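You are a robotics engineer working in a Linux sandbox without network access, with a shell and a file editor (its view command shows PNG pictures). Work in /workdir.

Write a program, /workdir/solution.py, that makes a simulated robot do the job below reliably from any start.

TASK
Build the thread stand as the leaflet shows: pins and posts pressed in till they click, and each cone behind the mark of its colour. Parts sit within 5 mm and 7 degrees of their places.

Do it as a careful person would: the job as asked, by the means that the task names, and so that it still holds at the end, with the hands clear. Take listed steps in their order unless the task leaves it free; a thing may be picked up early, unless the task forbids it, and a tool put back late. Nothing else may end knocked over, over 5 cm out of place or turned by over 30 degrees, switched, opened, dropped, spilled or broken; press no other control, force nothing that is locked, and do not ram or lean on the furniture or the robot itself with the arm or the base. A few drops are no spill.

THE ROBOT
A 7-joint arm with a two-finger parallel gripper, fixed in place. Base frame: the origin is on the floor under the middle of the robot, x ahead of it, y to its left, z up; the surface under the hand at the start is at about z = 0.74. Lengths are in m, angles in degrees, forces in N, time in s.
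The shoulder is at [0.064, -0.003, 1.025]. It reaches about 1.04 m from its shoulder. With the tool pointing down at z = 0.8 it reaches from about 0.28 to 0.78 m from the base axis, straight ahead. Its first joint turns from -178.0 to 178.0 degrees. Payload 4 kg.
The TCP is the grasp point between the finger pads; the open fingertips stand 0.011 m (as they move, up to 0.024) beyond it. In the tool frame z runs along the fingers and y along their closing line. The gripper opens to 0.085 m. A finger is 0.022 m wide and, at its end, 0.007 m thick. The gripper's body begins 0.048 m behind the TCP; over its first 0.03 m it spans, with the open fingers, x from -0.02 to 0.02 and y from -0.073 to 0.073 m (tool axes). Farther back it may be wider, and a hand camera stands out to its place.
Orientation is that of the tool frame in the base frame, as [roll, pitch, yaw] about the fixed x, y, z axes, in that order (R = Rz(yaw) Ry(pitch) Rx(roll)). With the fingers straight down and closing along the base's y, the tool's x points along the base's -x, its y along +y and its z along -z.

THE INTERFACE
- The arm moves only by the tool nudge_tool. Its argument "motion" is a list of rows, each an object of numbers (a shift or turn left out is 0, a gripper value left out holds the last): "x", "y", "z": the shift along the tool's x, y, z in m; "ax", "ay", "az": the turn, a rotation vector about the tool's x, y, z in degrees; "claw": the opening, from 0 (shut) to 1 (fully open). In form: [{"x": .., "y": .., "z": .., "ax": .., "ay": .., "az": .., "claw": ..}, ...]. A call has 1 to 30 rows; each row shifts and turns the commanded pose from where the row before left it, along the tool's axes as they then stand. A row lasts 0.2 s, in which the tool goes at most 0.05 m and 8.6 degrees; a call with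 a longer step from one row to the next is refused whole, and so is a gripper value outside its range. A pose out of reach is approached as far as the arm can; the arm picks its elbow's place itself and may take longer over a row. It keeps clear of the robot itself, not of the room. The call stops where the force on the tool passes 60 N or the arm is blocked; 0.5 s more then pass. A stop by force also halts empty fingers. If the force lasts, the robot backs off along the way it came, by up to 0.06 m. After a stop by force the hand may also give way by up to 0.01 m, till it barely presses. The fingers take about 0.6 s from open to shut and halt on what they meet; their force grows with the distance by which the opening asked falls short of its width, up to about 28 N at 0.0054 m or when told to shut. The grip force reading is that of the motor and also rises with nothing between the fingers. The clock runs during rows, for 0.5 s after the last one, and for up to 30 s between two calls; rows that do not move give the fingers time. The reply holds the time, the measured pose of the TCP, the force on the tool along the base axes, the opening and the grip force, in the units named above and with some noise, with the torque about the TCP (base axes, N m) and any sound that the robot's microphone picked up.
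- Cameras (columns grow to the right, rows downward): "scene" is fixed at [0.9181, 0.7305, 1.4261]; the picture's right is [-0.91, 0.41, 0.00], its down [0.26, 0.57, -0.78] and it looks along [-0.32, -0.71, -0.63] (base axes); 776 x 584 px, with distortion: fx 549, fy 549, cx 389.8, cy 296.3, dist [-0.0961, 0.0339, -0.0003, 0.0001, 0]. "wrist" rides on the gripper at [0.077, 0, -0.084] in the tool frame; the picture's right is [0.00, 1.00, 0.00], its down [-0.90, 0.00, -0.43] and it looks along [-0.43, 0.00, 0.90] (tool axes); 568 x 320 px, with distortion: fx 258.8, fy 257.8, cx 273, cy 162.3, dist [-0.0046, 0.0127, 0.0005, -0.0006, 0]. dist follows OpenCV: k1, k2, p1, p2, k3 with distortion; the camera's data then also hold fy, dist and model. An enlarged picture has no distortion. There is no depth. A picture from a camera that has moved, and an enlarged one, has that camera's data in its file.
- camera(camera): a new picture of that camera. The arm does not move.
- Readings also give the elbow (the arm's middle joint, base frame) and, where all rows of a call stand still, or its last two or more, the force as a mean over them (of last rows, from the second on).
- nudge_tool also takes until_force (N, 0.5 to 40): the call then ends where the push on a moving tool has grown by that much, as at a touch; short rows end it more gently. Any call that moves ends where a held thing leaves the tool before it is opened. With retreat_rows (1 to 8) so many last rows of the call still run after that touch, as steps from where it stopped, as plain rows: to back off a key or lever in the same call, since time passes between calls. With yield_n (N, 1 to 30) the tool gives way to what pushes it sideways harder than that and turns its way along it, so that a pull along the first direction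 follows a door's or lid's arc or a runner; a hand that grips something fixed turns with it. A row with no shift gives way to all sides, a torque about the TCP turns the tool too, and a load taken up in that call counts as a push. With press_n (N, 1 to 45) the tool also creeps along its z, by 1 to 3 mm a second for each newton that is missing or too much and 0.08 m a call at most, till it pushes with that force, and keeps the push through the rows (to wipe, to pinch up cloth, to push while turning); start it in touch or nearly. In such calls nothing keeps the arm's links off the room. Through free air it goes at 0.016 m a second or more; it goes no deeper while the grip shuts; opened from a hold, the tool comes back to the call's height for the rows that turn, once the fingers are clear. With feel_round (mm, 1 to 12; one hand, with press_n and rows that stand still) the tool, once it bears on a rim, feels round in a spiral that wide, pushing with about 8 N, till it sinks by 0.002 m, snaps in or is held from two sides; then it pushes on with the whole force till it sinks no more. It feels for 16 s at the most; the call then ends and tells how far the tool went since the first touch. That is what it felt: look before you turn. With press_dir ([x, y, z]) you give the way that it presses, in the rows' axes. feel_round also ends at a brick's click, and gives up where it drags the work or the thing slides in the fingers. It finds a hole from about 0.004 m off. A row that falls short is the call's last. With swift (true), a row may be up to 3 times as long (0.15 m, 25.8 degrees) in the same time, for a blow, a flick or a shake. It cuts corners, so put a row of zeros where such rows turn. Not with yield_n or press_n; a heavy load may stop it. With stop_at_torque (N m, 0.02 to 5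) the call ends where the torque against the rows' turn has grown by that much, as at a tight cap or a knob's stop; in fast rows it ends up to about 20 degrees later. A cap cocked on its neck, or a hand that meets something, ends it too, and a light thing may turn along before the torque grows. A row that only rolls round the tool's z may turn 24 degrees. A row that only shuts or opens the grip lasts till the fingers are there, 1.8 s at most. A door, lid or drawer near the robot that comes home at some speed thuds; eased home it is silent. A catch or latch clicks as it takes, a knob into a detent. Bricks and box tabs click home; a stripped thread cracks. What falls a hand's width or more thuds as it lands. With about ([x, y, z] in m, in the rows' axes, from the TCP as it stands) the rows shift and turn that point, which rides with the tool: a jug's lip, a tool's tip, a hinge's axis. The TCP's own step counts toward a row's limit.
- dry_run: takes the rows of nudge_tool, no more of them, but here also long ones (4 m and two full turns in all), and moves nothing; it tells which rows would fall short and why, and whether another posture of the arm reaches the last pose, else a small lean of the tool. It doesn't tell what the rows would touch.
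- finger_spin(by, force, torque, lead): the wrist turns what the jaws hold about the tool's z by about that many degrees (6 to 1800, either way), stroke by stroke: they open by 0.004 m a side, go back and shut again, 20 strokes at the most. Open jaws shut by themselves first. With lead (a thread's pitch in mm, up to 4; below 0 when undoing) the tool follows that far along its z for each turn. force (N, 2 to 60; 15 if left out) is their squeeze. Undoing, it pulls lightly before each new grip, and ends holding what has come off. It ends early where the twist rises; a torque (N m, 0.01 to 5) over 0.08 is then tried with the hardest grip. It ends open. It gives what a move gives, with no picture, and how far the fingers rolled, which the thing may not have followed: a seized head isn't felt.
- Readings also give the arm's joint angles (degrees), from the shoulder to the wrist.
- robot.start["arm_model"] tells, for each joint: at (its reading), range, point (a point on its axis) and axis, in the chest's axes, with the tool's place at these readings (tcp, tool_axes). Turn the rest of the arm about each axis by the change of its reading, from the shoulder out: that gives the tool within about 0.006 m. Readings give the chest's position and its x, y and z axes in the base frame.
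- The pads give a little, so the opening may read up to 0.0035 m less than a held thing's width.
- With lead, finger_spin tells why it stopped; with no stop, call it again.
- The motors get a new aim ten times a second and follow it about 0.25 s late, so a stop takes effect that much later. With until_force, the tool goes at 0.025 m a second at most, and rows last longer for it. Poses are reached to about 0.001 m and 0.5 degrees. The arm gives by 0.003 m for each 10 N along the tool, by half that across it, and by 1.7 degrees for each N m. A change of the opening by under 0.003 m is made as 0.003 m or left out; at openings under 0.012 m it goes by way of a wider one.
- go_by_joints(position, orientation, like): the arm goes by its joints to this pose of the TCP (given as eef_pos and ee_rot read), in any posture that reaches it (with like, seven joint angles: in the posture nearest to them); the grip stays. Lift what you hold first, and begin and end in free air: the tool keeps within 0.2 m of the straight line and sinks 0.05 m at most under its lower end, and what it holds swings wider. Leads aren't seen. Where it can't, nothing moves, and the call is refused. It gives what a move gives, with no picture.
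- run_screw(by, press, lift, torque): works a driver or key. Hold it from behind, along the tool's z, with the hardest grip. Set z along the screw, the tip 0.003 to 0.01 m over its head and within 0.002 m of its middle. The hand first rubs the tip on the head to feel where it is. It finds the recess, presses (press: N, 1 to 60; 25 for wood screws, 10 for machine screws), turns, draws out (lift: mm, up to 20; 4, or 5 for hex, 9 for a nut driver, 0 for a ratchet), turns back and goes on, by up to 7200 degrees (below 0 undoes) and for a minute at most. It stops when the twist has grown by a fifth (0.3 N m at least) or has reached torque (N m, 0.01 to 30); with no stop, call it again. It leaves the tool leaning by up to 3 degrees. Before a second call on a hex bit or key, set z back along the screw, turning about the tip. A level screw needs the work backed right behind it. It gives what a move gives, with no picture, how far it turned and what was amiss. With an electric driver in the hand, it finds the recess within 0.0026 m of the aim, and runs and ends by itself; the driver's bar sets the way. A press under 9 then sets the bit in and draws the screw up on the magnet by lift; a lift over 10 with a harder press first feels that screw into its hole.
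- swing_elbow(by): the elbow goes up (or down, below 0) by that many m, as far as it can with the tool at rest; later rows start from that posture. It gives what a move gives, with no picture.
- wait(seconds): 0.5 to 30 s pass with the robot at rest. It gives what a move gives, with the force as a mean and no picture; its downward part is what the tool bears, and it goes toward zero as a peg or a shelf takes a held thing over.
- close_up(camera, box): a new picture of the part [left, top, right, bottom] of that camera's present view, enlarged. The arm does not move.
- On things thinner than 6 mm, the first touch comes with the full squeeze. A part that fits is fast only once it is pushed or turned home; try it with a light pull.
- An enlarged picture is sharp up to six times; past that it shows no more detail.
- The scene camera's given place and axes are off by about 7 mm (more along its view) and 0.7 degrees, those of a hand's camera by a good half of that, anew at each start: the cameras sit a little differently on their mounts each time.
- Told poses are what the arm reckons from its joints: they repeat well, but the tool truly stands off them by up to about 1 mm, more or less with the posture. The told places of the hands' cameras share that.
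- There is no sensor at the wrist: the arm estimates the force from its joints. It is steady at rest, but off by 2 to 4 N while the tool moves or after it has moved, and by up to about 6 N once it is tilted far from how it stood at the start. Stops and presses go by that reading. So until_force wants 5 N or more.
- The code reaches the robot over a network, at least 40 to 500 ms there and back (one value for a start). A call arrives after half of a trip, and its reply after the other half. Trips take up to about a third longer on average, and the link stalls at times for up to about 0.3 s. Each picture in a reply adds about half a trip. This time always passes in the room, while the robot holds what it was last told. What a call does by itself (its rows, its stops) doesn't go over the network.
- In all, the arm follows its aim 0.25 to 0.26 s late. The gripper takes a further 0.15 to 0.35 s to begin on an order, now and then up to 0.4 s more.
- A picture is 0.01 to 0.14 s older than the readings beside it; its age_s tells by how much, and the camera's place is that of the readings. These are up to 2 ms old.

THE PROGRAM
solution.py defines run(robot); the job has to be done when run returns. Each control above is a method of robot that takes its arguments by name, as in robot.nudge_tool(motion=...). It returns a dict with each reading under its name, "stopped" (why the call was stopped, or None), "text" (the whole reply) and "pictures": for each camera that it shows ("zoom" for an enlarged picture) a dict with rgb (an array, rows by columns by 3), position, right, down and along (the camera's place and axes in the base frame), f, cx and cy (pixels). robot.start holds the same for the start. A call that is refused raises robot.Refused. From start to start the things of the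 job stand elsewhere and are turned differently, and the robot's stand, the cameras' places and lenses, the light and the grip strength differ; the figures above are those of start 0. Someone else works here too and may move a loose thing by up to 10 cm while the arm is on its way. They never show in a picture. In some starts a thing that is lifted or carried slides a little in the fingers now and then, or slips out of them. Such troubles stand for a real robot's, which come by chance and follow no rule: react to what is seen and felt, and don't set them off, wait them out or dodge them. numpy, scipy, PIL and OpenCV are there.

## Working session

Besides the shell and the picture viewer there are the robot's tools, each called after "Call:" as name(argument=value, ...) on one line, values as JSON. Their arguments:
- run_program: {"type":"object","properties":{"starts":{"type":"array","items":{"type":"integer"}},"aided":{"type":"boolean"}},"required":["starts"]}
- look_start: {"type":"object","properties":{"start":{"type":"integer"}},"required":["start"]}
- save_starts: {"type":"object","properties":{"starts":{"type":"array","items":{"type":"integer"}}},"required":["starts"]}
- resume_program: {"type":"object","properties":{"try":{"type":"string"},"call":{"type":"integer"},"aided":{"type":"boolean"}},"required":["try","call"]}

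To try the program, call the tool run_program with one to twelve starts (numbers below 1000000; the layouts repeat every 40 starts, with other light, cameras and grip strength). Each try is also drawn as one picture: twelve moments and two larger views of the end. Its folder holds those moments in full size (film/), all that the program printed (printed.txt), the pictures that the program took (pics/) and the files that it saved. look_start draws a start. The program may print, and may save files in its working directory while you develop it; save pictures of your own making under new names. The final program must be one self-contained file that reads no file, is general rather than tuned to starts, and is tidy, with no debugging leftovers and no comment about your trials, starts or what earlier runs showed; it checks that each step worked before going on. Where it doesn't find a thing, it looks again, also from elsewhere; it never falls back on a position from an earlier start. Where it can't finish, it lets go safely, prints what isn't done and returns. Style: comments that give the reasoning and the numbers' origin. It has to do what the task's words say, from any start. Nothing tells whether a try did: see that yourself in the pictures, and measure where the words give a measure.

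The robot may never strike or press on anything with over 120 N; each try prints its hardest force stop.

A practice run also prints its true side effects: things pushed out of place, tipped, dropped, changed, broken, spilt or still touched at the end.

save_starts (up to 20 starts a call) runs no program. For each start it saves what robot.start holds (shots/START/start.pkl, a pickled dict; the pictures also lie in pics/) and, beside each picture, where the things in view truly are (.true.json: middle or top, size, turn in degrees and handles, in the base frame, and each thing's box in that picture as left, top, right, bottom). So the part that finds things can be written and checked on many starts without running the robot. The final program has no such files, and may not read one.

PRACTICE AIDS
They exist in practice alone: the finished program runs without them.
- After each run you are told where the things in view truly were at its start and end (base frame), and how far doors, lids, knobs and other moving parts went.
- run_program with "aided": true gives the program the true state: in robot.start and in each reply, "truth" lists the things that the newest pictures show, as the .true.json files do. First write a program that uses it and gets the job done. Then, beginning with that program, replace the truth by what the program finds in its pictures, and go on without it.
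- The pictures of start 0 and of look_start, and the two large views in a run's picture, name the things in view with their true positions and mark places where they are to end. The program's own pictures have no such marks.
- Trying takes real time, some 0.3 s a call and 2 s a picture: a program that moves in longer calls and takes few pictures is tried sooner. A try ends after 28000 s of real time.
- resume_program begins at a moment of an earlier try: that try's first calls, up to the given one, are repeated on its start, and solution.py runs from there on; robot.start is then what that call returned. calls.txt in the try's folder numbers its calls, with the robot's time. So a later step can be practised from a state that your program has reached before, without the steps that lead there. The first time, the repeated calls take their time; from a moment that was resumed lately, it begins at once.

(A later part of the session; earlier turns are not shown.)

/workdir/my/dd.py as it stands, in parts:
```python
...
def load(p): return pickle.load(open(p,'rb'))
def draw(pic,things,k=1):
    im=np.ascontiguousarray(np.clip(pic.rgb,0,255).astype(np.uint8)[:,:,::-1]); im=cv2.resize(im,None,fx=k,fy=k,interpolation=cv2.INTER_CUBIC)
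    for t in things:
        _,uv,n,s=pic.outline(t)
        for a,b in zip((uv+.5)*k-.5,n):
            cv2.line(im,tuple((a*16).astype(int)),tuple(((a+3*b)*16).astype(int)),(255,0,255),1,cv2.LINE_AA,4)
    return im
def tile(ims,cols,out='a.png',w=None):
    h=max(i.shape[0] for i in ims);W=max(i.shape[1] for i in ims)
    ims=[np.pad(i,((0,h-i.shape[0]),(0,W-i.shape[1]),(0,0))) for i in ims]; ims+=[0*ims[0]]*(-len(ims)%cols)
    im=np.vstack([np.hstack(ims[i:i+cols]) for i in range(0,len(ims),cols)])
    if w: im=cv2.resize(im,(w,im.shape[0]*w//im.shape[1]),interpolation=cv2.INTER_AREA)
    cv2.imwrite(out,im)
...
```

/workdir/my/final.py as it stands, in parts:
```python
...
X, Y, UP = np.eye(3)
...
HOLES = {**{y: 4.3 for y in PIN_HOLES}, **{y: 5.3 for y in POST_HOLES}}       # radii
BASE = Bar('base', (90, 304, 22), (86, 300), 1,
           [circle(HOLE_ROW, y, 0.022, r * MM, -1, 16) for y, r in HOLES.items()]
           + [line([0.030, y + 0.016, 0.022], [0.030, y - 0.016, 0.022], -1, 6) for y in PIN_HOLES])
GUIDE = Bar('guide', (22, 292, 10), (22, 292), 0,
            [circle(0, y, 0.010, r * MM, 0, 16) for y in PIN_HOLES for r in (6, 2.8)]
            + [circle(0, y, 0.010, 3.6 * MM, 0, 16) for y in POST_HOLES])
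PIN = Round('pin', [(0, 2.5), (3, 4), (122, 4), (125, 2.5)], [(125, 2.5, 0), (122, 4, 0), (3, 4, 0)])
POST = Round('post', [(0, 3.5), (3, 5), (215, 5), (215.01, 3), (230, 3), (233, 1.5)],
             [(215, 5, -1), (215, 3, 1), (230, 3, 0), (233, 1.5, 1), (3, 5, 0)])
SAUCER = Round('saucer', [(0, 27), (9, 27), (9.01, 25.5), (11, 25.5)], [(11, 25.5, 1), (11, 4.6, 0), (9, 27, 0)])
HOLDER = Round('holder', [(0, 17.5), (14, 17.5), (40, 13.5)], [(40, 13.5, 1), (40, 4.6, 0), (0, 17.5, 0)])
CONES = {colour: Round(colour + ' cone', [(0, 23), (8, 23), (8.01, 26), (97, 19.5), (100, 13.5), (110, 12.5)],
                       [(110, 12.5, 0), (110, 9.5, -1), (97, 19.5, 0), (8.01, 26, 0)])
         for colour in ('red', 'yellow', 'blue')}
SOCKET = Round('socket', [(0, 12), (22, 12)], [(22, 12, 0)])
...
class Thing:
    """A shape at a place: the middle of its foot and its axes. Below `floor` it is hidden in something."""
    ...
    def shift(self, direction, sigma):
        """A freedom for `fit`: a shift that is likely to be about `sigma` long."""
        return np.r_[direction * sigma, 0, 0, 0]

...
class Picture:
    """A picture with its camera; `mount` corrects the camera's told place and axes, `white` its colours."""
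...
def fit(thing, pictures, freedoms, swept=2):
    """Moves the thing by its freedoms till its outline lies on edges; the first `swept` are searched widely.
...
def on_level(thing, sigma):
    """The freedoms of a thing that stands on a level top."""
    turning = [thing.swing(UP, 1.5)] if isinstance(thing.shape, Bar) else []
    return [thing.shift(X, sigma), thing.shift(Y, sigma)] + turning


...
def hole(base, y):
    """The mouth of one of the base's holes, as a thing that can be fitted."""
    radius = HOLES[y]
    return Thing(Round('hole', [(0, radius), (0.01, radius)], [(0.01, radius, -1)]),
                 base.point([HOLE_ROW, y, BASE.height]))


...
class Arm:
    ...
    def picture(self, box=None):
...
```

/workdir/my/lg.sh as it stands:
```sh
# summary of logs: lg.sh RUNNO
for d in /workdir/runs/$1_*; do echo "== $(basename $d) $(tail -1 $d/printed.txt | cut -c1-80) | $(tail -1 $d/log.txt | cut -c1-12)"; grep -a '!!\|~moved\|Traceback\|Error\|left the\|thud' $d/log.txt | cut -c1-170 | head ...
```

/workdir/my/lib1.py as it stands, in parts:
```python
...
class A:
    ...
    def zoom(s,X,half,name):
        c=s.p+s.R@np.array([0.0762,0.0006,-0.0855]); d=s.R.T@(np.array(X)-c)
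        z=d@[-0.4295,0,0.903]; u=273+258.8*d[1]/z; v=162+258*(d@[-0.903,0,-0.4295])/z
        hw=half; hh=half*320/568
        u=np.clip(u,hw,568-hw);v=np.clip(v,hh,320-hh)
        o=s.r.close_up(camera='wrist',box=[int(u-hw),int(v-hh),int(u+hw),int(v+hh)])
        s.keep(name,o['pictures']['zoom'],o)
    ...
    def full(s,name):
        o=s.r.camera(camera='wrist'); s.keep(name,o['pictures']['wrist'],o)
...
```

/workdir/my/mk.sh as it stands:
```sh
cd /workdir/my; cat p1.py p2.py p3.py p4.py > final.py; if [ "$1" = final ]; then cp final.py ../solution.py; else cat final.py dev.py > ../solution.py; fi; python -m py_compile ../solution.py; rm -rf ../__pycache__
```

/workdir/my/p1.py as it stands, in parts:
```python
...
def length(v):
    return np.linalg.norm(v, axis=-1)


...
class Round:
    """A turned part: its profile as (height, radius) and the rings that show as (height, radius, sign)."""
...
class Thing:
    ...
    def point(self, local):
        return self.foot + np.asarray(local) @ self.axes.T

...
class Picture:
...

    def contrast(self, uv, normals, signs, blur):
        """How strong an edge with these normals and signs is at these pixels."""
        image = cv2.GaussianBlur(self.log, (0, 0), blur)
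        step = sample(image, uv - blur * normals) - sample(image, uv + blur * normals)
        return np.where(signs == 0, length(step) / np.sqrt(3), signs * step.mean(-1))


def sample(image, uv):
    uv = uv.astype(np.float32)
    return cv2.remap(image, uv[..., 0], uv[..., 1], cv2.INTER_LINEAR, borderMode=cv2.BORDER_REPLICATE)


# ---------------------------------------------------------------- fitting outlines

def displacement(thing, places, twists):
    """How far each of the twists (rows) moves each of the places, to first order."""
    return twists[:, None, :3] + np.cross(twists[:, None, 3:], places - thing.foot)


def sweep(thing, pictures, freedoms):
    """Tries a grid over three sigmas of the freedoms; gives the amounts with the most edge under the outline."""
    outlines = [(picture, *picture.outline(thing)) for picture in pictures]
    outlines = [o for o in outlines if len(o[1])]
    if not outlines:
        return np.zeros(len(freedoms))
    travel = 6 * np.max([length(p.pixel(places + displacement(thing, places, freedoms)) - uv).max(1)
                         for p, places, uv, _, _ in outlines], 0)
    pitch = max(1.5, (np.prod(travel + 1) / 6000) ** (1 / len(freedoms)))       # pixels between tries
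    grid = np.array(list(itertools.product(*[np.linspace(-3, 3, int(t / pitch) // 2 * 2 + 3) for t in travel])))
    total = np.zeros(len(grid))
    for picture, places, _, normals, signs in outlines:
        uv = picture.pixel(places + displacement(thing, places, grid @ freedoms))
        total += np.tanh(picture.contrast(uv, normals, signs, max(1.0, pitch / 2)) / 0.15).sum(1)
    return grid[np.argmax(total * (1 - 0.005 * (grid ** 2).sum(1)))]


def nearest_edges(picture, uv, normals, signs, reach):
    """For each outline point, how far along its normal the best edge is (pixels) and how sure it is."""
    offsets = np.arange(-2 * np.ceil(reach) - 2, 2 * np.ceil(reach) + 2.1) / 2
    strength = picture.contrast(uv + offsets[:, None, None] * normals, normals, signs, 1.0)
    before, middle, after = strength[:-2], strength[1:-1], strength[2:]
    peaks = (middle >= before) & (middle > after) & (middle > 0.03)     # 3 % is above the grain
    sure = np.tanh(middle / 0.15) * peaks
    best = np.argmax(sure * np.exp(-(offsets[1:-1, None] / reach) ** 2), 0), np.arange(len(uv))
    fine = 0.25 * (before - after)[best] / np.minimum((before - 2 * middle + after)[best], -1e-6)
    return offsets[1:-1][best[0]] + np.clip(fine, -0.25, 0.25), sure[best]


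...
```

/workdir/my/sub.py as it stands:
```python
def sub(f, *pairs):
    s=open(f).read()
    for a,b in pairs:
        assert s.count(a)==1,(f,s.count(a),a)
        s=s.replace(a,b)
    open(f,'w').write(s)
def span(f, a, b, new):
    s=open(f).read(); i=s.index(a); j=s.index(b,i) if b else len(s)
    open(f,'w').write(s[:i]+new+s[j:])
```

Call:
run_program(starts=[101,102,103,109,110,111], aided=true)

```text
start 101: the program ran to its end; ended at 586 s after 406 calls; force stops 0; side effects: none; picture: runs/018_start101/film.png
truly, at the start (base frame, m): thread stand base middle [0.75, -0.01, 0.751], turned 90.0 degrees; felted saucer middle [0.75, -0.225, 0.753], turned 90.0 degrees; cone holder middle [0.75, 0.247, 0.768], turned 90.0 degrees; red overlocker cone middle [0.66, 0.327, 0.803], turned 90.0 degrees; felted saucer middle [0.66, -0.225, 0.753], turned 90.0 degrees; cone holder middle [0.66, 0.247, 0.768], turned 90.0 degrees; yellow overlocker cone middle [0.57, 0.327, 0.803], turned 90.0 degrees; felted saucer middle [0.57, -0.225, 0.753], turned 90.0 degrees; cone holder middle [0.57, 0.247, 0.768], turned 90.0 degrees; blue overlocker cone middle [0.75, 0.327, 0.803], turned 90.0 degrees; thread guide middle [0.66, -0.365, 0.761], turned 180.0 degrees; spool pin middle [0.75, 0.187, 0.81], turned 90.0 degrees; spool pin middle [0.66, 0.187, 0.81], turned 90.0 degrees; spool pin middle [0.57, 0.187, 0.81], turned 90.0 degrees; tall post middle [0.69, -0.305, 0.864], turned 90.0 degrees; tall post middle [0.59, -0.305, 0.864], turned 90.0 degrees
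truly, at the end (base frame, m): thread stand base middle [0.689, -0.01, 0.751], turned 90.0 degrees; felted saucer middle [0.685, 0.067, 0.767], turned 105.0 degrees; red overlocker cone middle [0.685, -0.088, 0.828], turned 60.0 degrees; felted saucer middle [0.685, -0.01, 0.767], turned 105.0 degrees; cone holder middle [0.684, -0.011, 0.793], turned 60.0 degrees; yellow overlocker cone middle [0.684, -0.011, 0.828], turned 47.0 degrees; felted saucer middle [0.685, -0.089, 0.767], turned 124.0 degrees; blue overlocker cone middle [0.685, 0.067, 0.828], turned 50.0 degrees; thread guide middle [0.685, -0.01, 0.968], turned 90.0 degrees; spool pin middle [0.685, -0.01, 0.811], turned 75.0 degrees; spool pin middle [0.686, 0.067, 0.811], turned 75.0 degrees; spool pin middle [0.684, -0.089, 0.812], turned 76.0 degrees; tall post middle [0.685, -0.145, 0.865], turned 120.0 degrees; tall post middle [0.685, 0.125, 0.865], turned 120.0 degrees; thread stand leaflet middle [0.392, 0.008, 0.873], turned 90.0 degrees
yellow cone: it slipped out of the fingers; trying again
The thread stand is built.

start 102: the program ran to its end; ended at 556 s after 396 calls; force stops 0; side effects: none; picture: runs/018_start102/film.png
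truly, at the start (base frame, m): thread stand base middle [0.75, -0.01, 0.751], turned 90.0 degrees; felted saucer middle [0.75, -0.225, 0.753], turned 90.0 degrees; cone holder middle [0.75, 0.247, 0.768], turned 90.0 degrees; red overlocker cone middle [0.66, 0.327, 0.803], turned 90.0 degrees; felted saucer middle [0.66, -0.225, 0.753], turned 90.0 degrees; cone holder middle [0.66, 0.247, 0.768], turned 90.0 degrees; yellow overlocker cone middle [0.57, 0.327, 0.803], turned 90.0 degrees; felted saucer middle [0.57, -0.225, 0.753], turned 90.0 degrees; cone holder middle [0.57, 0.247, 0.768], turned 90.0 degrees; blue overlocker cone middle [0.75, 0.327, 0.803], turned 90.0 degrees; thread guide middle [0.66, -0.365, 0.761], turned 180.0 degrees; spool pin middle [0.75, 0.187, 0.81], turned 90.0 degrees; spool pin middle [0.66, 0.187, 0.81], turned 90.0 degrees; spool pin middle [0.57, 0.187, 0.81], turned 90.0 degrees; tall post middle [0.69, -0.305, 0.864], turned 90.0 degrees; tall post middle [0.59, -0.305, 0.864], turned 90.0 degrees
truly, at the end (base frame, m): thread stand base middle [0.689, -0.01, 0.751], turned 89.0 degrees; felted saucer middle [0.687, 0.067, 0.767], turned 105.0 degrees; red overlocker cone middle [0.685, -0.089, 0.828], turned 60.0 degrees; felted saucer middle [0.685, -0.01, 0.767], turned 105.0 degrees; cone holder middle [0.686, -0.01, 0.793], turned 62.0 degrees; yellow overlocker cone middle [0.686, -0.011, 0.828], turned 50.0 degrees; felted saucer middle [0.685, -0.088, 0.767], turned 120.0 degrees; blue overlocker cone middle [0.685, 0.068, 0.828], turned 50.0 degrees; thread guide middle [0.686, -0.01, 0.968], turned 89.0 degrees; spool pin middle [0.686, -0.01, 0.811], turned 75.0 degrees; spool pin middle [0.686, 0.068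, 0.811], turned 75.0 degrees; spool pin middle [0.686, -0.088, 0.811], turned 75.0 degrees; tall post middle [0.684, -0.145, 0.865], turned 120.0 degrees; tall post middle [0.687, 0.125, 0.865], turned 120.0 degrees; thread stand leaflet middle [0.396, 0.013, 0.873], turned 90.0 degrees
The thread stand is built.

start 103: the program ran to its end; ended at 26 s after 15 calls; force stops 0; side effects: none; picture: runs/018_start103/film.png
truly, at the start (base frame, m): thread stand base middle [0.75, -0.01, 0.751], turned 90.0 degrees; felted saucer middle [0.75, -0.225, 0.753], turned 90.0 degrees; cone holder middle [0.75, 0.247, 0.768], turned 90.0 degrees; red overlocker cone middle [0.66, 0.327, 0.803], turned 90.0 degrees; felted saucer middle [0.66, -0.225, 0.753], turned 90.0 degrees; cone holder middle [0.66, 0.247, 0.768], turned 90.0 degrees; yellow overlocker cone middle [0.57, 0.327, 0.803], turned 90.0 degrees; felted saucer middle [0.57, -0.225, 0.753], turned 90.0 degrees; cone holder middle [0.57, 0.247, 0.768], turned 90.0 degrees; blue overlocker cone middle [0.75, 0.327, 0.803], turned 90.0 degrees; thread guide middle [0.66, -0.365, 0.761], turned 180.0 degrees; spool pin middle [0.75, 0.187, 0.81], turned 90.0 degrees; spool pin middle [0.66, 0.187, 0.81], turned 90.0 degrees; spool pin middle [0.57, 0.187, 0.81], turned 90.0 degrees; tall post middle [0.69, -0.305, 0.864], turned 90.0 degrees; tall post middle [0.59, -0.305, 0.864], turned 90.0 degrees
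truly, at the end (base frame, m): thread stand base middle [0.75, -0.01, 0.751], turned 90.0 degrees; felted saucer middle [0.75, -0.225, 0.753], turned 90.0 degrees; cone holder middle [0.75, 0.247, 0.768], turned 90.0 degrees; red overlocker cone middle [0.66, 0.327, 0.803], turned 90.0 degrees; felted saucer middle [0.66, -0.225, 0.753], turned 90.0 degrees; cone holder middle [0.66, 0.247, 0.768], turned 90.0 degrees; yellow overlocker cone middle [0.57, 0.327, 0.803], turned 90.0 degrees; felted saucer middle [0.57, -0.225, 0.753], turned 90.0 degrees; cone holder middle [0.57, 0.247, 0.768], turned 90.0 degrees; blue overlocker cone middle [0.75, 0.327, 0.803], turned 90.0 degrees; thread guide middle [0.66, -0.365, 0.761], turned 180.0 degrees; spool pin middle [0.75, 0.187, 0.81], turned 90.0 degrees; spool pin middle [0.66, 0.187, 0.81], turned 90.0 degrees; spool pin middle [0.57, 0.187, 0.81], turned 90.0 degrees; tall post middle [0.69, -0.305, 0.864], turned 90.0 degrees; tall post middle [0.59, -0.305, 0.864], turned 90.0 degrees
Not finished: the holes of the base were not seen well enough to calibrate the camera

start 109: the program ran to its end; ended at 576 s after 386 calls; force stops 0; side effects: none; picture: runs/018_start109/film.png
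truly, at the start (base frame, m): thread stand base middle [0.75, -0.01, 0.751], turned 90.0 degrees; felted saucer middle [0.75, -0.225, 0.753], turned 90.0 degrees; cone holder middle [0.757, 0.253, 0.768], turned 89.0 degrees; red overlocker cone middle [0.668, 0.334, 0.803], turned 89.0 degrees; felted saucer middle [0.66, -0.225, 0.753], turned 90.0 degrees; cone holder middle [0.667, 0.254, 0.768], turned 89.0 degrees; yellow overlocker cone middle [0.578, 0.336, 0.803], turned 89.0 degrees; felted saucer middle [0.57, -0.225, 0.753], turned 90.0 degrees; cone holder middle [0.577, 0.256, 0.768], turned 89.0 degrees; blue overlocker cone middle [0.758, 0.333, 0.803], turned 89.0 degrees; thread guide middle [0.66, -0.365, 0.761], turned 180.0 degrees; spool pin middle [0.756, 0.193, 0.81], turned 89.0 degrees; spool pin middle [0.666, 0.194, 0.81], turned 89.0 degrees; spool pin middle [0.576, 0.196, 0.81], turned 89.0 degrees; tall post middle [0.69, -0.305, 0.864], turned 90.0 degrees; tall post middle [0.59, -0.305, 0.864], turned 90.0 degrees
truly, at the end (base frame, m): thread stand base middle [0.689, -0.011, 0.751], turned 90.0 degrees; felted saucer middle [0.686, 0.067, 0.767], turned 105.0 degrees; red overlocker cone middle [0.685, -0.089, 0.828], turned 59.0 degrees; felted saucer middle [0.685, -0.011, 0.767], turned 105.0 degrees; cone holder middle [0.684, -0.01, 0.793], turned 68.0 degrees; yellow overlocker cone middle [0.684, -0.01, 0.828], turned 47.0 degrees; felted saucer middle [0.686, -0.088, 0.767], turned 120.0 degrees; blue overlocker cone middle [0.685, 0.066, 0.828], turned 49.0 degrees; thread guide middle [0.685, -0.011, 0.968], turned 90.0 degrees; spool pin middle [0.686, 0.067, 0.811], turned 74.0 degrees; spool pin middle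 [0.685, -0.01, 0.811], turned 74.0 degrees; spool pin middle [0.685, -0.089, 0.811], turned 74.0 degrees; tall post middle [0.685, -0.146, 0.865], turned 120.0 degrees; tall post middle [0.685, 0.124, 0.865], turned 120.0 degrees; thread stand leaflet middle [0.389, 0.004, 0.873], turned 89.0 degrees
The thread stand is built.

start 110: the program ran to its end; ended at 29 s after 15 calls; force stops 0; side effects: none; picture: runs/018_start110/film.png
truly, at the start (base frame, m): thread stand base middle [0.75, -0.01, 0.751], turned 90.0 degrees; felted saucer middle [0.75, -0.225, 0.753], turned 90.0 degrees; cone holder middle [0.75, 0.247, 0.768], turned 90.0 degrees; red overlocker cone middle [0.66, 0.327, 0.803], turned 90.0 degrees; felted saucer middle [0.66, -0.225, 0.753], turned 90.0 degrees; cone holder middle [0.66, 0.247, 0.768], turned 90.0 degrees; yellow overlocker cone middle [0.57, 0.327, 0.803], turned 90.0 degrees; felted saucer middle [0.57, -0.225, 0.753], turned 90.0 degrees; cone holder middle [0.57, 0.247, 0.768], turned 90.0 degrees; blue overlocker cone middle [0.75, 0.327, 0.803], turned 90.0 degrees; thread guide middle [0.66, -0.365, 0.761], turned 180.0 degrees; spool pin middle [0.75, 0.187, 0.81], turned 90.0 degrees; spool pin middle [0.66, 0.187, 0.81], turned 90.0 degrees; spool pin middle [0.57, 0.187, 0.81], turned 90.0 degrees; tall post middle [0.69, -0.305, 0.864], turned 90.0 degrees; tall post middle [0.59, -0.305, 0.864], turned 90.0 degrees
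truly, at the end (base frame, m): thread stand base middle [0.75, -0.01, 0.751], turned 90.0 degrees; felted saucer middle [0.75, -0.225, 0.753], turned 90.0 degrees; cone holder middle [0.75, 0.247, 0.768], turned 90.0 degrees; red overlocker cone middle [0.66, 0.327, 0.803], turned 90.0 degrees; felted saucer middle [0.66, -0.225, 0.753], turned 90.0 degrees; cone holder middle [0.66, 0.247, 0.768], turned 90.0 degrees; yellow overlocker cone middle [0.57, 0.327, 0.803], turned 90.0 degrees; felted saucer middle [0.57, -0.225, 0.753], turned 90.0 degrees; cone holder middle [0.57, 0.247, 0.768], turned 90.0 degrees; blue overlocker cone middle [0.75, 0.327, 0.803], turned 90.0 degrees; thread guide middle [0.66, -0.365, 0.761], turned 180.0 degrees; spool pin middle [0.75, 0.187, 0.81], turned 90.0 degrees; spool pin middle [0.66, 0.187, 0.81], turned 90.0 degrees; spool pin middle [0.57, 0.187, 0.81], turned 90.0 degrees; tall post middle [0.69, -0.305, 0.864], turned 90.0 degrees; tall post middle [0.59, -0.305, 0.864], turned 90.0 degrees
Not finished: the holes of the base were not seen well enough to calibrate the camera

start 111: the program ran to its end; ended at 553 s after 386 calls; force stops 0; side effects: none; picture: runs/018_start111/film.png
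truly, at the start (base frame, m): thread stand base middle [0.75, -0.01, 0.751], turned 90.0 degrees; felted saucer middle [0.755, -0.228, 0.753], turned 90.0 degrees; cone holder middle [0.75, 0.247, 0.768], turned 90.0 degrees; red overlocker cone middle [0.66, 0.327, 0.803], turned 90.0 degrees; felted saucer middle [0.665, -0.228, 0.753], turned 90.0 degrees; cone holder middle [0.66, 0.247, 0.768], turned 90.0 degrees; yellow overlocker cone middle [0.57, 0.327, 0.803], turned 90.0 degrees; felted saucer middle [0.575, -0.227, 0.753], turned 90.0 degrees; cone holder middle [0.57, 0.247, 0.768], turned 90.0 degrees; blue overlocker cone middle [0.75, 0.327, 0.803], turned 90.0 degrees; thread guide middle [0.665, -0.368, 0.761], turned 180.0 degrees; spool pin middle [0.75, 0.187, 0.81], turned 90.0 degrees; spool pin middle [0.66, 0.187, 0.81], turned 90.0 degrees; spool pin middle [0.57, 0.187, 0.81], turned 90.0 degrees; tall post middle [0.695, -0.308, 0.864], turned 90.0 degrees; tall post middle [0.595, -0.307, 0.864], turned 90.0 degrees
truly, at the end (base frame, m): thread stand base middle [0.689, -0.01, 0.751], turned 90.0 degrees; felted saucer middle [0.686, 0.067, 0.767], turned 105.0 degrees; red overlocker cone middle [0.685, -0.088, 0.828], turned 60.0 degrees; felted saucer middle [0.685, -0.01, 0.767], turned 105.0 degrees; cone holder middle [0.684, -0.01, 0.793], turned 60.0 degrees; yellow overlocker cone middle [0.684, -0.01, 0.828], turned 49.0 degrees; felted saucer middle [0.685, -0.089, 0.767], turned 105.0 degrees; blue overlocker cone middle [0.685, 0.068, 0.828], turned 50.0 degrees; thread guide middle [0.684, -0.011, 0.968], turned 90.0 degrees; spool pin middle [0.684, -0.01, 0.811], turned 74.0 degrees; spool pin middle [0.686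, 0.068, 0.811], turned 75.0 degrees; spool pin middle [0.685, -0.088, 0.811], turned 75.0 degrees; tall post middle [0.684, -0.145, 0.865], turned 119.0 degrees; tall post middle [0.685, 0.125, 0.865], turned 120.0 degrees; thread stand leaflet middle [0.387, 0.015, 0.873], turned 91.0 degrees
The thread stand is built.
```

```bash
sh /workdir/my/lg.sh 018
```

```text
== 018_start101 The thread stand is built. |   584 c405 i
   51 c33    ~moved thread stand base [ 0.734 -0.01   0.751] tilt 0 tcp [ 0.8049 -0.01    0.7562]
   53 c34    ~moved thread stand base [ 0.712 -0.01   0.751] tilt 0 tcp [ 0.788  -0.0101  0.7594]
   55 c35    ~moved thread stand base [ 0.689 -0.01   0.751] tilt 0 tcp [ 0.7662 -0.0106  0.7595]
  402 c279    . stopped in row 6: the held thing left the tool; the commanded pose is now the measured one  [0.5906, 0.2208, 0.9156] F [0.4, -1.3, 0.3] w 0.0
  402 c279 !! insert it slipped out of the fingers [0.5906 0.2208 0.9156] [24.4, 28.5, 0.6, 100.6, 5.7, 26.2, -11.0]
== 018_start102 The thread stand is built. |   554 c395 i
   49 c31    ~moved thread stand base [ 0.733 -0.01   0.751] tilt 0 tcp [ 0.8048 -0.011   0.7566]
   51 c32    ~moved thread stand base [ 0.712 -0.01   0.751] tilt 0 tcp [ 0.788  -0.011   0.7599]
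   52 c33    ~moved thread stand base [ 0.689 -0.01   0.751] tilt 0 tcp [ 0.7655 -0.0108  0.7599]
== 018_start103 Not finished: the holes of the base were not seen well enough to calibrate the c |    25 c15 !!
   25 c15 !! calibrate the holes of the base were not seen well enough to calibrate the camera [0.7115 0.034  1.0196] [39.3, 45.1, 46.7, 64.5, -0.6, 62.8, -62.3]
== 018_start109 The thread stand is built. |   574 c385 i
   52 c32    ~moved thread stand base [ 0.734 -0.01   0.751] tilt 0 tcp [ 0.8047 -0.0102  0.7562]
   53 c33    ~moved thread stand base [ 0.711 -0.01   0.751] tilt 0 tcp [ 0.7879 -0.0103  0.7603]
   55 c34    ~moved thread stand base [ 0.689 -0.011  0.751] tilt 0 tcp [ 0.7644 -0.0101  0.7595]
== 018_start110 Not finished: the holes of the base were not seen well enough to calibrate the c |    28 c15 !!
   28 c15 !! calibrate the holes of the base were not seen well enough to calibrate the camera [0.712  0.03   1.0195] [39.4, 45.4, 47.7, 64.5, -1.4, 62.8, -61.6]
== 018_start111 The thread stand is built. |   551 c385 i
   50 c32    ~moved thread stand base [ 0.733 -0.01   0.751] tilt 0 tcp [ 0.8051 -0.0106  0.7563]
   51 c33    ~moved thread stand base [ 0.712 -0.011  0.751] tilt 0 tcp [ 0.788  -0.0108  0.7603]
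   53 c34    ~moved thread stand base [ 0.689 -0.01   0.751] tilt 0 tcp [ 0.7664 -0.0111  0.7597]
```

```bash
cd /workdir/runs; ls 018_start103/pics | head -20; cat 018_start103/pics/$(ls 018_start103/pics | grep zoom.json | head -1); head -3 018_start103/log.txt; head -3 018_start110/log.txt; grep -a "calibrate" 018_*/log.txt | cut -c1-220
```

```text
000_scene.json
000_scene.png
000_wrist.json
000_wrist.png
001_wrist.json
001_wrist.png
006_zoom.json
006_zoom.png
007_zoom.json
007_zoom.png
008_wrist.json
008_wrist.png
011_zoom.json
011_zoom.png
013_zoom.json
013_zoom.png
016_zoom.json
016_zoom.png
019_zoom.json
019_zoom.png
{"position": [0.5825, -0.001, 1.2496], "right": [-0.0018, -1.0, -0.0032], "down": [-1.0, 0.0018, 0.0038], "along": [-0.0038, 0.0032, -1.0], "f": 386.0, "cx": 267.3, "cy": 243.1, "age_s": 0.043}   10 c6  f1 find_bar base q 0.63 [ 0.7519 -0.0059  0.74  ] d [4.9 1.1 0. ] lean 0.0 err [1.9 4.1 0. ] tilt 0
   10 c6  f2 find_base base q 0.63 [ 0.7519 -0.0058  0.74  ] d [0. 0. 0.] lean 0.0 err [1.9 4.2 0. ] tilt 0
   25 c15 !! calibrate the holes of the base were not seen well enough to calibrate the camera [0.7115 0.034  1.0196] [39.3, 45.1, 46.7, 64.5, -0.6, 62.8, -62.3]
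   11 c6  f1 find_bar base q 0.54 [ 0.7519 -0.0098  0.74  ] d [0.8 3.7 0. ] lean 0.0 err [1.9 0.2 0. ] tilt 0
   11 c6  f2 find_base base q 0.54 [ 0.7519 -0.0096  0.74  ] d [0.  0.2 0. ] lean 0.0 err [1.9 0.4 0. ] tilt 0
   28 c15 !! calibrate the holes of the base were not seen well enough to calibrate the camera [0.712  0.03   1.0195] [39.4, 45.4, 47.7, 64.5, -1.4, 62.8, -61.6]
018_start101/log.txt:   26 c15  f3 calibrate base q 0.85 [ 0.7506 -0.0103  0.74  ] d [-7.1 -3.4  0. ] lean 0.0 err [ 0.6 -0.3  0. ] tilt 0
018_start101/log.txt:   26 c15 calibrate (array([ 0.001 ,  0.002 ,  0.0037, -0.0059,  0.0071, -0.0055]), {-0.078: 'red', 0.0: 'yellow', 0.078: 'blue'}, array([0.4957, 0.    , 0.74  ])) cpu 0.4
018_start102/log.txt:   25 c15  f3 calibrate base q 0.65 [ 0.7492 -0.0102  0.74  ] d [4.4 3.8 0. ] lean 0.0 err [-0.8 -0.2  0. ] tilt 0
018_start102/log.txt:   25 c15 calibrate (array([-0.0004, -0.0042,  0.0086,  0.0084, -0.0064, -0.0036]), {-0.078: 'red', 0.0: 'yellow', 0.078: 'blue'}, array([0.4868, 0.    , 0.74  ])) cpu 0.4
018_start103/log.txt:   25 c15 !! calibrate the holes of the base were not seen well enough to calibrate the camera [0.7115 0.034  1.0196] [39.3, 45.1, 46.7, 64.5, -0.6, 62.8, -62.3]
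018_start109/log.txt:   26 c15  f3 calibrate base q 0.82 [ 0.7493 -0.0101  0.74  ] d [-4.8 -0.4  0. ] lean 0.0 err [-0.7 -0.1  0. ] tilt 0
018_start109/log.txt:   26 c15 calibrate (array([-0.0004,  0.0024,  0.007 ,  0.0012, -0.0001,  0.0042]), {-0.078: 'red', 0.0: 'yellow', 0.078: 'blue'}, array([0.4881, 0.    , 0.74  ])) cpu 0.4
018_start110/log.txt:   28 c15 !! calibrate the holes of the base were not seen well enough to calibrate the camera [0.712  0.03   1.0195] [39.4, 45.4, 47.7, 64.5, -1.4, 62.8, -61.6]
018_start111/log.txt:   26 c15  f3 calibrate base q 0.80 [ 0.7503 -0.0107  0.74  ] d [-0.9 -4.   0. ] lean 0.0 err [ 0.3 -0.7  0. ] tilt 0
018_start111/log.txt:   26 c15 calibrate (array([ 0.0005, -0.0021, -0.    , -0.0045,  0.0069,  0.0003]), {-0.078: 'red', 0.0: 'yellow', 0.078: 'blue'}, array([0.4872, 0.    , 0.74  ])) cpu 0.4
```

```bash
cd /workdir/my; cat > rp.py <<'E'
from final import *
import json,glob,pickle,os
from PIL import Image
from dd import draw,tile
np.set_printoptions(precision=4,suppress=True,linewidth=180)
SH={s.name:s for s in (PIN,POST,SAUCER,HOLDER,GUIDE,BASE,SOCKET,*CONES.values())}
def data(f):
    d=json.load(open(f[:-4]+'.json')); d['rgb']=np.array(Image.open(f).convert('RGB')); return d
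def fitin(run,n):
    name,foot,axes,floor,fr,sw,pics,truth,who=pickle.load(open(f'/workdir/runs/{run}/f/{n}.pkl','rb'))
    p=Picture(*pics[0][:3]); p.blockers=pics[0][3]
    return Thing(SH.get(name,PIN),foot,axes,floor),p,fr,sw,truth
E
python - <<'E'
from rp import *
ims=[]
for run in ('018_start103','018_start110'):
    fs=sorted(glob.glob(f'/workdir/runs/{run}/pics/*zoom.png'))[1:6]
    base,p,*_=fitin(run,2)
    for f in fs:
        pic=Picture(data(f))
        seen,q=fit(base,[pic],on_level(base,0.004)+[base.shift(UP,0.004)])
        print(run,q,(seen.foot-base.foot)*1e3,[round(fit(hole(seen,y),[pic],on_level(hole(seen,y),0.001))[1],2) for y in HOLES])
        ims.append(draw(pic,[seen]))
tile(ims,3,w=1500)
E
```

```text
018_start103 0.7419354838709677 [ 2.0916  0.6335 -4.8088] [np.float64(0.59), np.float64(0.69), np.float64(0.56), np.float64(0.53), np.float64(0.5)]
018_start103 0.671875 [ 0.8492 -3.3815 -6.461 ] [np.float64(0.94), np.float64(1.0), np.float64(0.78), np.float64(0.91), np.float64(0.53)]
018_start103 0.5364583333333334 [-0.8671 -1.6116 -6.3344] [np.float64(0.56), np.float64(1.0), np.float64(1.0), np.float64(0.91), np.float64(0.66)]
018_start103 0.546875 [ 0.0584  1.5714 -4.8797] [np.float64(0.41), np.float64(0.38), np.float64(1.0), np.float64(0.41), np.float64(0.91)]
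018_start103 0.4947916666666667 [ 1.2709 -5.5228 -4.9066] [np.float64(0.53), np.float64(0.91), np.float64(0.47), np.float64(0.31), np.float64(0.53)]
018_start110 0.7290322580645161 [ 1.9673 -0.5983 -4.4994] [np.float64(0.53), np.float64(0.56), np.float64(0.56), np.float64(0.62), np.float64(0.53)]
018_start110 0.8385416666666666 [ 1.7264  0.3838 -6.3012] [np.float64(1.0), np.float64(1.0), np.float64(1.0), np.float64(1.0), np.float64(1.0)]
018_start110 0.6927083333333334 [-0.0862 -0.2845 -7.0528] [np.float64(0.84), np.float64(1.0), np.float64(1.0), np.float64(1.0), np.float64(0.94)]
018_start110 0.5625 [-1.0666  5.3913 -4.0858] [np.float64(0.53), np.float64(0.47), np.float64(0.75), np.float64(0.47), np.float64(0.97)]
018_start110 0.5052083333333334 [ 0.7457 -5.1246 -3.6484] [np.float64(0.5), np.float64(0.56), np.float64(0.62), np.float64(0.53), np.float64(0.53)]
```

View /workdir/my/a.png

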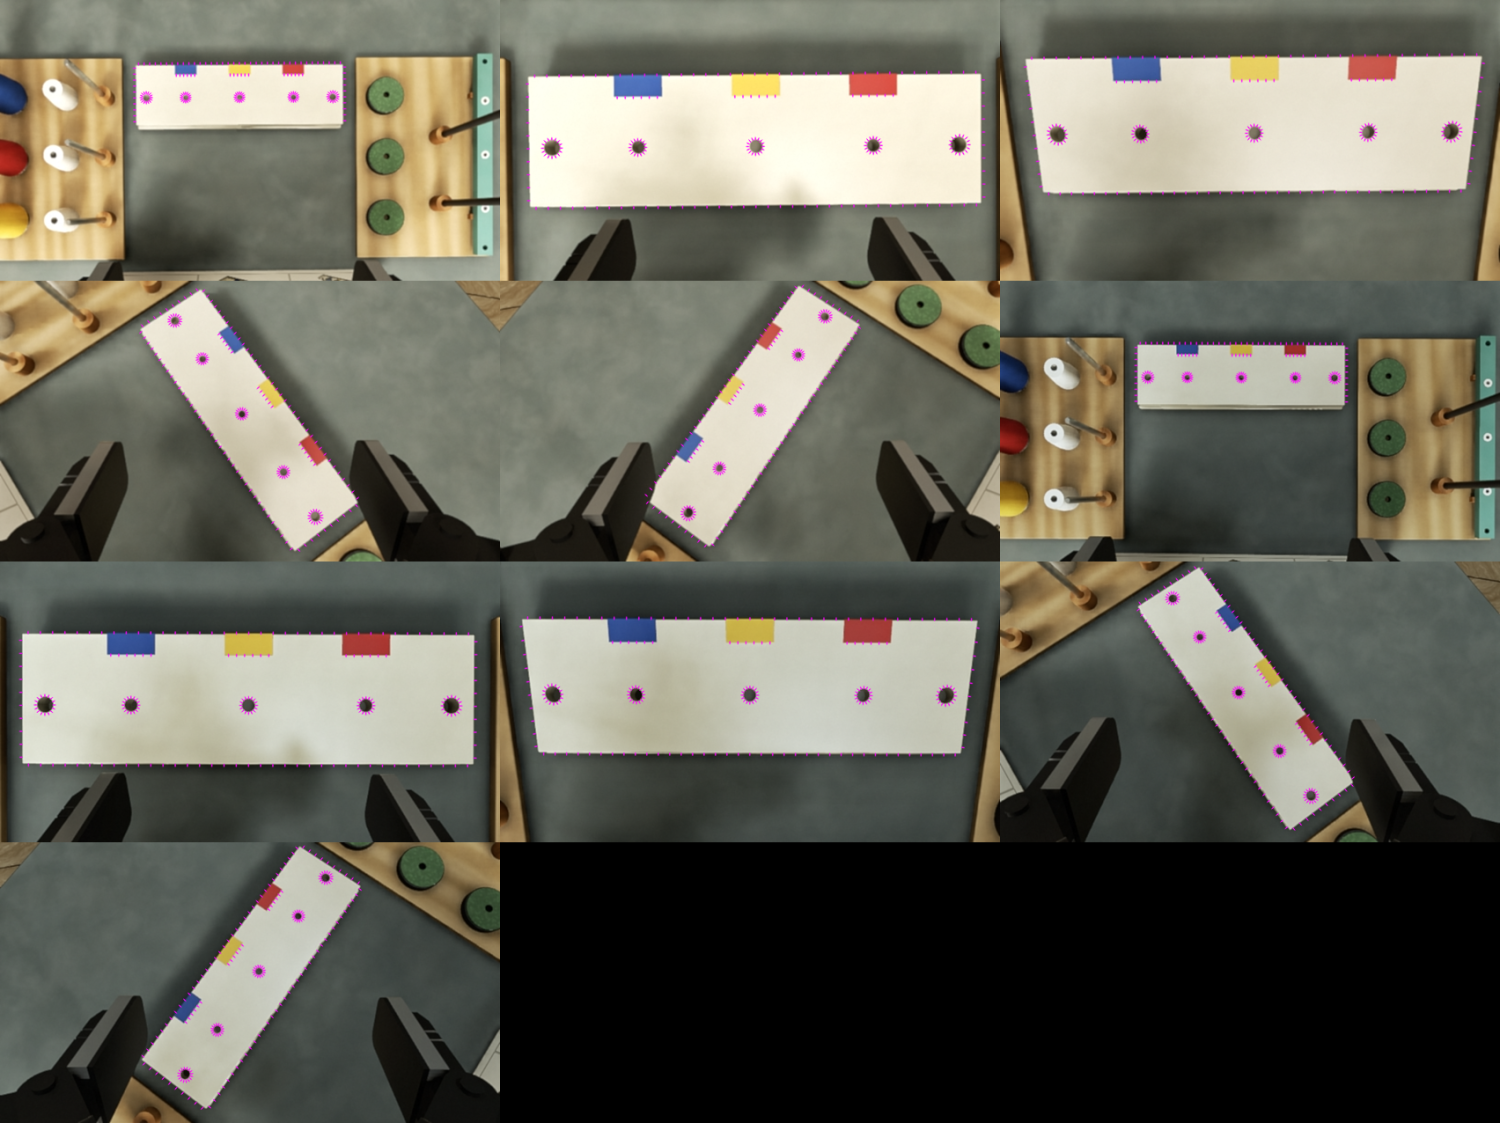

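```bash
cd /workdir/my; cat > ev.py <<'E'
from rp import *
import sys,collections,re
def refit(run,n):
    name,foot,axes,floor,fr,sw,pics,truth,who=pickle.load(open(f'/workdir/runs/{run}/f/{n}.pkl','rb'))
    p=Picture(*pics[0][:3]); p.blockers=pics[0][3]
    if name=='hole':
        r=5.3 if abs(foot[1]+.01)>.11 else 4.3; sh=Round('hole', [(0, r), (0.01, r)], [(0.01, r, -1)])
    else: sh=SH[name]
    t=Thing(sh,foot,axes,floor); return t,p,fr,sw,truth,who
TN={'spool pin': PIN, 'tall post': POST, 'felted saucer': SAUCER, 'cone holder': HOLDER, 'thread guide': GUIDE, 'thread stand base': BASE, **{c + ' overlocker cone': s for c, s in CONES.items()}}
def err(t,truth):
    c=t.point(t.shape.height/2*UP); T=[k for k in truth if TN.get(k['name']) is t.shape]
    if not T: return np.full(3,np.nan)
    return min((c-k['centre'] for k in T),key=length)*1e3
if __name__=='__main__':
    R=collections.defaultdict(list)
    for run in sys.argv[1:]:
        run=os.path.basename(run)
        for f in glob.glob(f'/workdir/runs/{run}/f/*.pkl'):
            n=int(os.path.basename(f)[:-4]); t,p,fr,sw,truth,who=refit(run,n)
            if who in('calibrate','find_bar','find_base'): continue
            s,q=fit(t,[p],fr,sw); e=err(s,truth)
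            if length(e)>100: who+='(none)'
            R[who,t.shape.name.split()[-1]].append((q,*e,run[-3:]+':%d'%n))
    for k,v in sorted(R.items()):
        a=np.array([x[:4] for x in v],float); i=np.argsort(a[:,0]); j=np.argmax(np.nan_to_num(length(a[:,1:])))
        print('%-22s %-7s n%3d q min %.2f (%s) p10 %.2f med %.2f max %.2f'%(*k,len(v),a[i[0],0],v[i[0]][4],*np.percentile(a[:,0],[10,50,100])),'| mean',a[:,1:].mean(0).round(1),'sd',a[:,1:].std(0).round(1),'worst',a[j,1:].round(1),v[j][4])
E
python ev.py ../runs/018_start10[129] ../runs/018_start111 | grep -v "xx"
python - <<'E'
from sub import *
sub('p1.py',("""    def contrast(self, uv, normals, signs, blur):
        \"\"\"How strong an edge with these normals and signs is at these pixels.\"\"\"
        image = cv2.GaussianBlur(self.log, (0, 0), blur)
        step = sample(image, uv - blur * normals) - sample(image, uv + blur * normals)
        return np.where(signs == 0, length(step) / np.sqrt(3), signs * step.mean(-1))

""",""),
("""borderMode=cv2.BORDER_REPLICATE)
""","""borderMode=cv2.BORDER_REPLICATE)


def contrast(image, uv, normals, signs, blur):
    \"\"\"How strong an edge with these normals and signs is at these pixels.\"\"\"
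    image = cv2.GaussianBlur(image, (0, 0), blur)
    step = sample(image, uv - blur * normals) - sample(image, uv + blur * normals)
    return np.where(signs == 0, length(step) / np.sqrt(3), signs * step.mean(-1))
"""),
("picture.contrast(uv, normals, signs, max(1.0, pitch / 2))","contrast(picture.log, uv, normals, signs, max(1.0, pitch / 2))"),
("""    strength = picture.contrast(uv + offsets[:, None, None] * normals, normals, signs, 1.0)
    before, middle, after = strength[:-2], strength[1:-1], strength[2:]
    peaks = (middle >= before) & (middle > after) & (middle > 0.03)     # 3 % is above the grain
    sure = np.tanh(middle / 0.15) * peaks
""","""    tries = uv + offsets[:, None, None] * normals
    steepness = contrast(picture.rgb, tries, normals, signs, 1.0)       # the log would shift a blurred edge
    strength = contrast(picture.log, tries[1:-1], normals, signs, 1.0)
    before, middle, after = steepness[:-2], steepness[1:-1], steepness[2:]
    peaks = (middle >= before) & (middle > after) & (strength > 0.03)   # 3 % is above the grain
    sure = np.tanh(strength / 0.15) * peaks
"""))
E
sh mk.sh; echo; python ev.py ../runs/018_start10[129] ../runs/018_start111
```

```text
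check_base             base    n 64 q min 0.59 (102:25) p10 0.70 med 0.84 max 1.00 | mean [-0.2  0.1  0. ] sd [0.4 0.5 0. ] worst [-1.3  0.9  0. ] 109:73
examine_socket         socket  n 28 q min 0.08 (109:11) p10 0.09 med 0.74 max 0.87 | mean [nan nan nan] sd [nan nan nan] worst [nan nan nan] 101:20
is_seated              cone    n 12 q min 0.91 (111:76) p10 0.94 med 0.98 max 0.99 | mean [-0.2 -0.1  0.3] sd [0.4 0.4 0.2] worst [-0.8  0.6  0.7] 109:86
is_seated              guide   n  4 q min 0.73 (102:102) p10 0.74 med 0.80 max 0.85 | mean [-0.1  0.   0.2] sd [0.9 0.3 0.2] worst [-1.   0.4  0.2] 109:103
is_seated              holder  n 12 q min 0.69 (109:66) p10 0.69 med 0.76 max 0.79 | mean [-0.2 -0.1  0.8] sd [0.7 0.4 0.2] worst [-1.3 -0.1  0.7] 109:71
is_seated              pin     n 12 q min 0.71 (102:28) p10 0.76 med 0.80 max 0.85 | mean [-0.  -0.3 -1. ] sd [0.5 0.2 1.4] worst [-0.7 -0.2 -4.9] 102:28
is_seated              post    n  8 q min 0.78 (101:100) p10 0.82 med 0.86 max 0.90 | mean [-0.3 -0.2  1.1] sd [0.7 0.5 0.3] worst [-0.7  0.7  1.6] 109:92
is_seated              saucer  n 12 q min 0.81 (109:51) p10 0.82 med 0.86 max 0.90 | mean [-0.3 -0.2  0.1] sd [0.7 0.3 0.2] worst [-1.3 -0.1  0.6] 109:51
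measure_held           cone    n 12 q min 0.91 (101:76) p10 0.93 med 0.97 max 0.99 | mean [-0.3 -0.   0.1] sd [0.7 0.4 0.3] worst [-1.1  0.7  0.9] 109:80
measure_held           guide   n  4 q min 0.80 (102:101) p10 0.81 med 0.85 max 0.86 | mean [-0.1  0.1  0.4] sd [0.1 0.5 0.3] worst [-0.1  0.7  0.8] 102:101
measure_held           holder  n 12 q min 0.94 (102:69) p10 0.94 med 0.96 max 1.00 | mean [-0.3  0.   0.3] sd [0.7 0.5 0.3] worst [-1.3  0.3  0.7] 109:60
measure_held           pin     n 12 q min 0.76 (102:27) p10 0.78 med 0.81 max 0.87 | mean [-0.4 -0.   0.1] sd [0.8 0.4 0.5] worst [-1.5  0.8  0.3] 109:34
measure_held           post    n  8 q min 0.54 (101:93) p10 0.59 med 0.66 max 0.75 | mean [-0.6 -0.1 -3.4] sd [0.6 0.4 5.7] worst [ -1.4  -0.2 -13.6] 102:96
measure_held           saucer  n 12 q min 0.77 (109:50) p10 0.87 med 0.93 max 0.96 | mean [-0.3 -0.1 -0. ] sd [0.6 0.4 0.2] worst [-1.2  0.4  0.4] 109:45
measure_loose          cone    n 13 q min 0.95 (111:77) p10 0.95 med 0.97 max 0.98 | mean [-0.1 -0.5 -0. ] sd [0.6 0.3 0.2] worst [-0.6 -1.  -0.3] 102:76
measure_loose          guide   n  4 q min 0.67 (102:98) p10 0.68 med 0.73 max 0.97 | mean [-0.2 -0.1  0.4] sd [0.5 0.2 0.1] worst [-0.8  0.2  0.6] 109:99
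measure_loose          holder  n 12 q min 0.95 (109:62) p10 0.96 med 0.97 max 0.99 | mean [-0.1 -0.5  0.3] sd [0.6 0.3 0.1] worst [-1.2 -0.4  0.4] 109:67
measure_loose          saucer  n 12 q min 0.97 (109:52) p10 0.97 med 1.00 max 1.00 | mean [-0.4 -0.1  0.4] sd [0.6 0.3 0.2] worst [-0.9  0.4  0.7] 109:52
measure_loose          socket  n 20 q min 0.47 (101:95) p10 0.72 med 0.80 max 0.89 | mean [nan nan nan] sd [nan nan nan] worst [nan nan nan] 101:31
measure_rod            pin     n 24 q min 0.67 (111:17) p10 0.76 med 0.84 max 0.92 | mean [-0.1 -0.2  0.5] sd [0.6 0.4 0. ] worst [-0.8  0.8  0.5] 109:14
measure_rod            post    n 16 q min 0.68 (109:10) p10 0.76 med 0.85 max 0.97 | mean [-0.3 -0.5  0.5] sd [0.7 0.3 0. ] worst [-1.8 -0.   0.5] 109:7
measure_rod(none)      pin     n  8 q min 0.13 (101:6) p10 0.16 med 0.32 max 0.41 | mean [  23.2 -496.4    0.2] sd [4.4 5.3 0.2] worst [  14.8 -506.     0.2] 109:9
measure_rod(none)      post    n 12 q min 0.11 (111:21) p10 0.12 med 0.19 max 0.24 | mean [  2.3 499.7   0.2] sd [41.   5.5  0.2] worst [-14.7 512.7  -0.2] 109:21
sight                  holder  n 12 q min 0.67 (111:79) p10 0.67 med 0.72 max 0.88 | mean [-0.3 -0.3  0. ] sd [0.6 0.4 0. ] worst [-1.2  0.3  0. ] 109:74
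sight                  hole    n 20 q min 0.56 (109:96) p10 0.59 med 0.77 max 0.91 | mean [nan nan nan] sd [nan nan nan] worst [nan nan nan] 101:28
sight                  pin     n 24 q min 0.79 (111:49) p10 0.84 med 0.86 max 0.95 | mean [-0.1 -0.2 -0.6] sd [0.6 0.3 0.3] worst [ 0.7 -0.4 -1.5] 101:70
sight                  post    n  8 q min 0.71 (109:101) p10 0.73 med 0.79 max 0.84 | mean [-0.3  0.2 -0.5] sd [0.5 0.5 0. ] worst [-1.1  0.4 -0.5] 102:99

check_base             base    n 64 q min 0.73 (102:52) p10 0.82 med 0.90 max 1.00 | mean [-0.2  0.1  0. ] sd [0.4 0.5 0. ] worst [-1.2  0.9  0. ] 109:73
examine_socket         socket  n 28 q min 0.06 (109:11) p10 0.09 med 0.75 max 0.89 | mean [nan nan nan] sd [nan nan nan] worst [nan nan nan] 101:20
is_seated              cone    n 12 q min 0.93 (111:76) p10 0.95 med 0.97 max 1.00 | mean [-0.2 -0.1  0.3] sd [0.4 0.4 0.2] worst [-0.8  0.6  0.7] 109:86
is_seated              guide   n  4 q min 0.82 (102:102) p10 0.82 med 0.83 max 0.85 | mean [-0.1  0.   0.2] sd [0.9 0.3 0.2] worst [-1.   0.3  0.3] 109:103
is_seated              holder  n 12 q min 0.69 (109:66) p10 0.69 med 0.76 max 0.79 | mean [-0.2 -0.1  0.6] sd [0.7 0.4 0.2] worst [-1.3 -0.1  0.6] 109:71
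is_seated              pin     n 12 q min 0.74 (102:28) p10 0.76 med 0.81 max 0.85 | mean [-0.  -0.3 -1. ] sd [0.5 0.2 1.4] worst [-0.7 -0.2 -4.8] 102:28
is_seated              post    n  8 q min 0.78 (101:100) p10 0.82 med 0.86 max 0.89 | mean [-0.3 -0.2  1.1] sd [0.7 0.5 0.3] worst [-0.7  0.7  1.6] 109:92
is_seated              saucer  n 12 q min 0.81 (109:51) p10 0.81 med 0.86 max 0.91 | mean [-0.3 -0.2  0.2] sd [0.7 0.3 0.2] worst [-1.3 -0.1  0.6] 109:51
measure_held           cone    n 12 q min 0.94 (101:76) p10 0.94 med 0.97 max 0.99 | mean [-0.3 -0.   0.1] sd [0.7 0.4 0.3] worst [-1.1  0.7  0.9] 109:80
measure_held           guide   n  4 q min 0.87 (102:101) p10 0.87 med 0.87 max 0.90 | mean [-0.1  0.1  0.4] sd [0.1 0.5 0.3] worst [-0.1  0.7  0.7] 102:101
measure_held           holder  n 12 q min 0.93 (102:69) p10 0.93 med 0.96 max 0.99 | mean [-0.4  0.   0.3] sd [0.7 0.5 0.3] worst [-1.4  0.3  0.7] 109:60
measure_held           pin     n 12 q min 0.79 (101:29) p10 0.81 med 0.82 max 0.88 | mean [-0.3 -0.   0.1] sd [0.8 0.4 0.4] worst [-1.5  0.7  0.4] 109:34
measure_held           post    n  8 q min 0.56 (101:93) p10 0.61 med 0.67 max 0.75 | mean [-0.6 -0.1 -3.3] sd [0.6 0.4 5.6] worst [ -1.3  -0.2 -13.4] 102:96
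measure_held           saucer  n 12 q min 0.80 (109:50) p10 0.90 med 0.93 max 0.96 | mean [-0.3 -0.1 -0. ] sd [0.6 0.4 0.2] worst [-1.2  0.4  0.4] 109:45
measure_loose          cone    n 13 q min 0.95 (111:77) p10 0.96 med 0.98 max 0.99 | mean [-0.1 -0.5  0.1] sd [0.6 0.3 0.2] worst [-0.5 -1.  -0.1] 102:76
measure_loose          guide   n  4 q min 0.80 (102:98) p10 0.82 med 0.90 max 0.99 | mean [-0.2 -0.1  0.3] sd [0.5 0.2 0.2] worst [-0.8  0.2  0.5] 109:99
measure_loose          holder  n 12 q min 0.95 (109:62) p10 0.96 med 0.97 max 0.99 | mean [-0.1 -0.5  0.3] sd [0.6 0.3 0.1] worst [-1.2 -0.3  0.5] 109:67
measure_loose          saucer  n 12 q min 0.97 (109:52) p10 0.97 med 1.00 max 1.00 | mean [-0.4 -0.1  0.4] sd [0.6 0.3 0.2] worst [-0.9  0.4  0.7] 109:52
measure_loose          socket  n 20 q min 0.50 (101:95) p10 0.73 med 0.79 max 0.89 | mean [nan nan nan] sd [nan nan nan] worst [nan nan nan] 101:31
measure_rod            pin     n 24 q min 0.68 (111:17) p10 0.75 med 0.83 max 0.92 | mean [-0.1 -0.2  0.5] sd [0.6 0.4 0. ] worst [-0.8  0.8  0.5] 109:14
measure_rod            post    n 16 q min 0.66 (109:10) p10 0.75 med 0.84 max 0.97 | mean [-0.4 -0.4  0.5] sd [0.7 0.3 0. ] worst [-1.8 -0.   0.5] 109:7
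measure_rod(none)      pin     n  8 q min 0.15 (101:6) p10 0.17 med 0.33 max 0.37 | mean [  23.1 -496.4    0.2] sd [4.4 5.3 0.2] worst [  14.8 -506.     0.2] 109:9
measure_rod(none)      post    n 12 q min 0.10 (111:21) p10 0.12 med 0.22 max 0.25 | mean [  2.3 499.6   0.2] sd [41.   5.5  0.2] worst [-14.7 512.7  -0.2] 109:21
sight                  holder  n 12 q min 0.67 (111:79) p10 0.68 med 0.72 max 0.88 | mean [-0.3 -0.3  0. ] sd [0.5 0.4 0. ] worst [-1.2  0.3  0. ] 109:74
sight                  hole    n 20 q min 0.50 (101:40) p10 0.53 med 0.56 max 0.78 | mean [nan nan nan] sd [nan nan nan] worst [nan nan nan] 101:28
sight                  pin     n 24 q min 0.79 (111:49) p10 0.84 med 0.86 max 0.97 | mean [-0.1 -0.2 -0.6] sd [0.6 0.3 0.3] worst [ 0.7 -0.4 -1.5] 101:70
sight                  post    n  8 q min 0.70 (109:101) p10 0.73 med 0.79 max 0.84 | mean [-0.3  0.2 -0.5] sd [0.5 0.5 0. ] worst [-1.1  0.4 -0.5] 102:99
```

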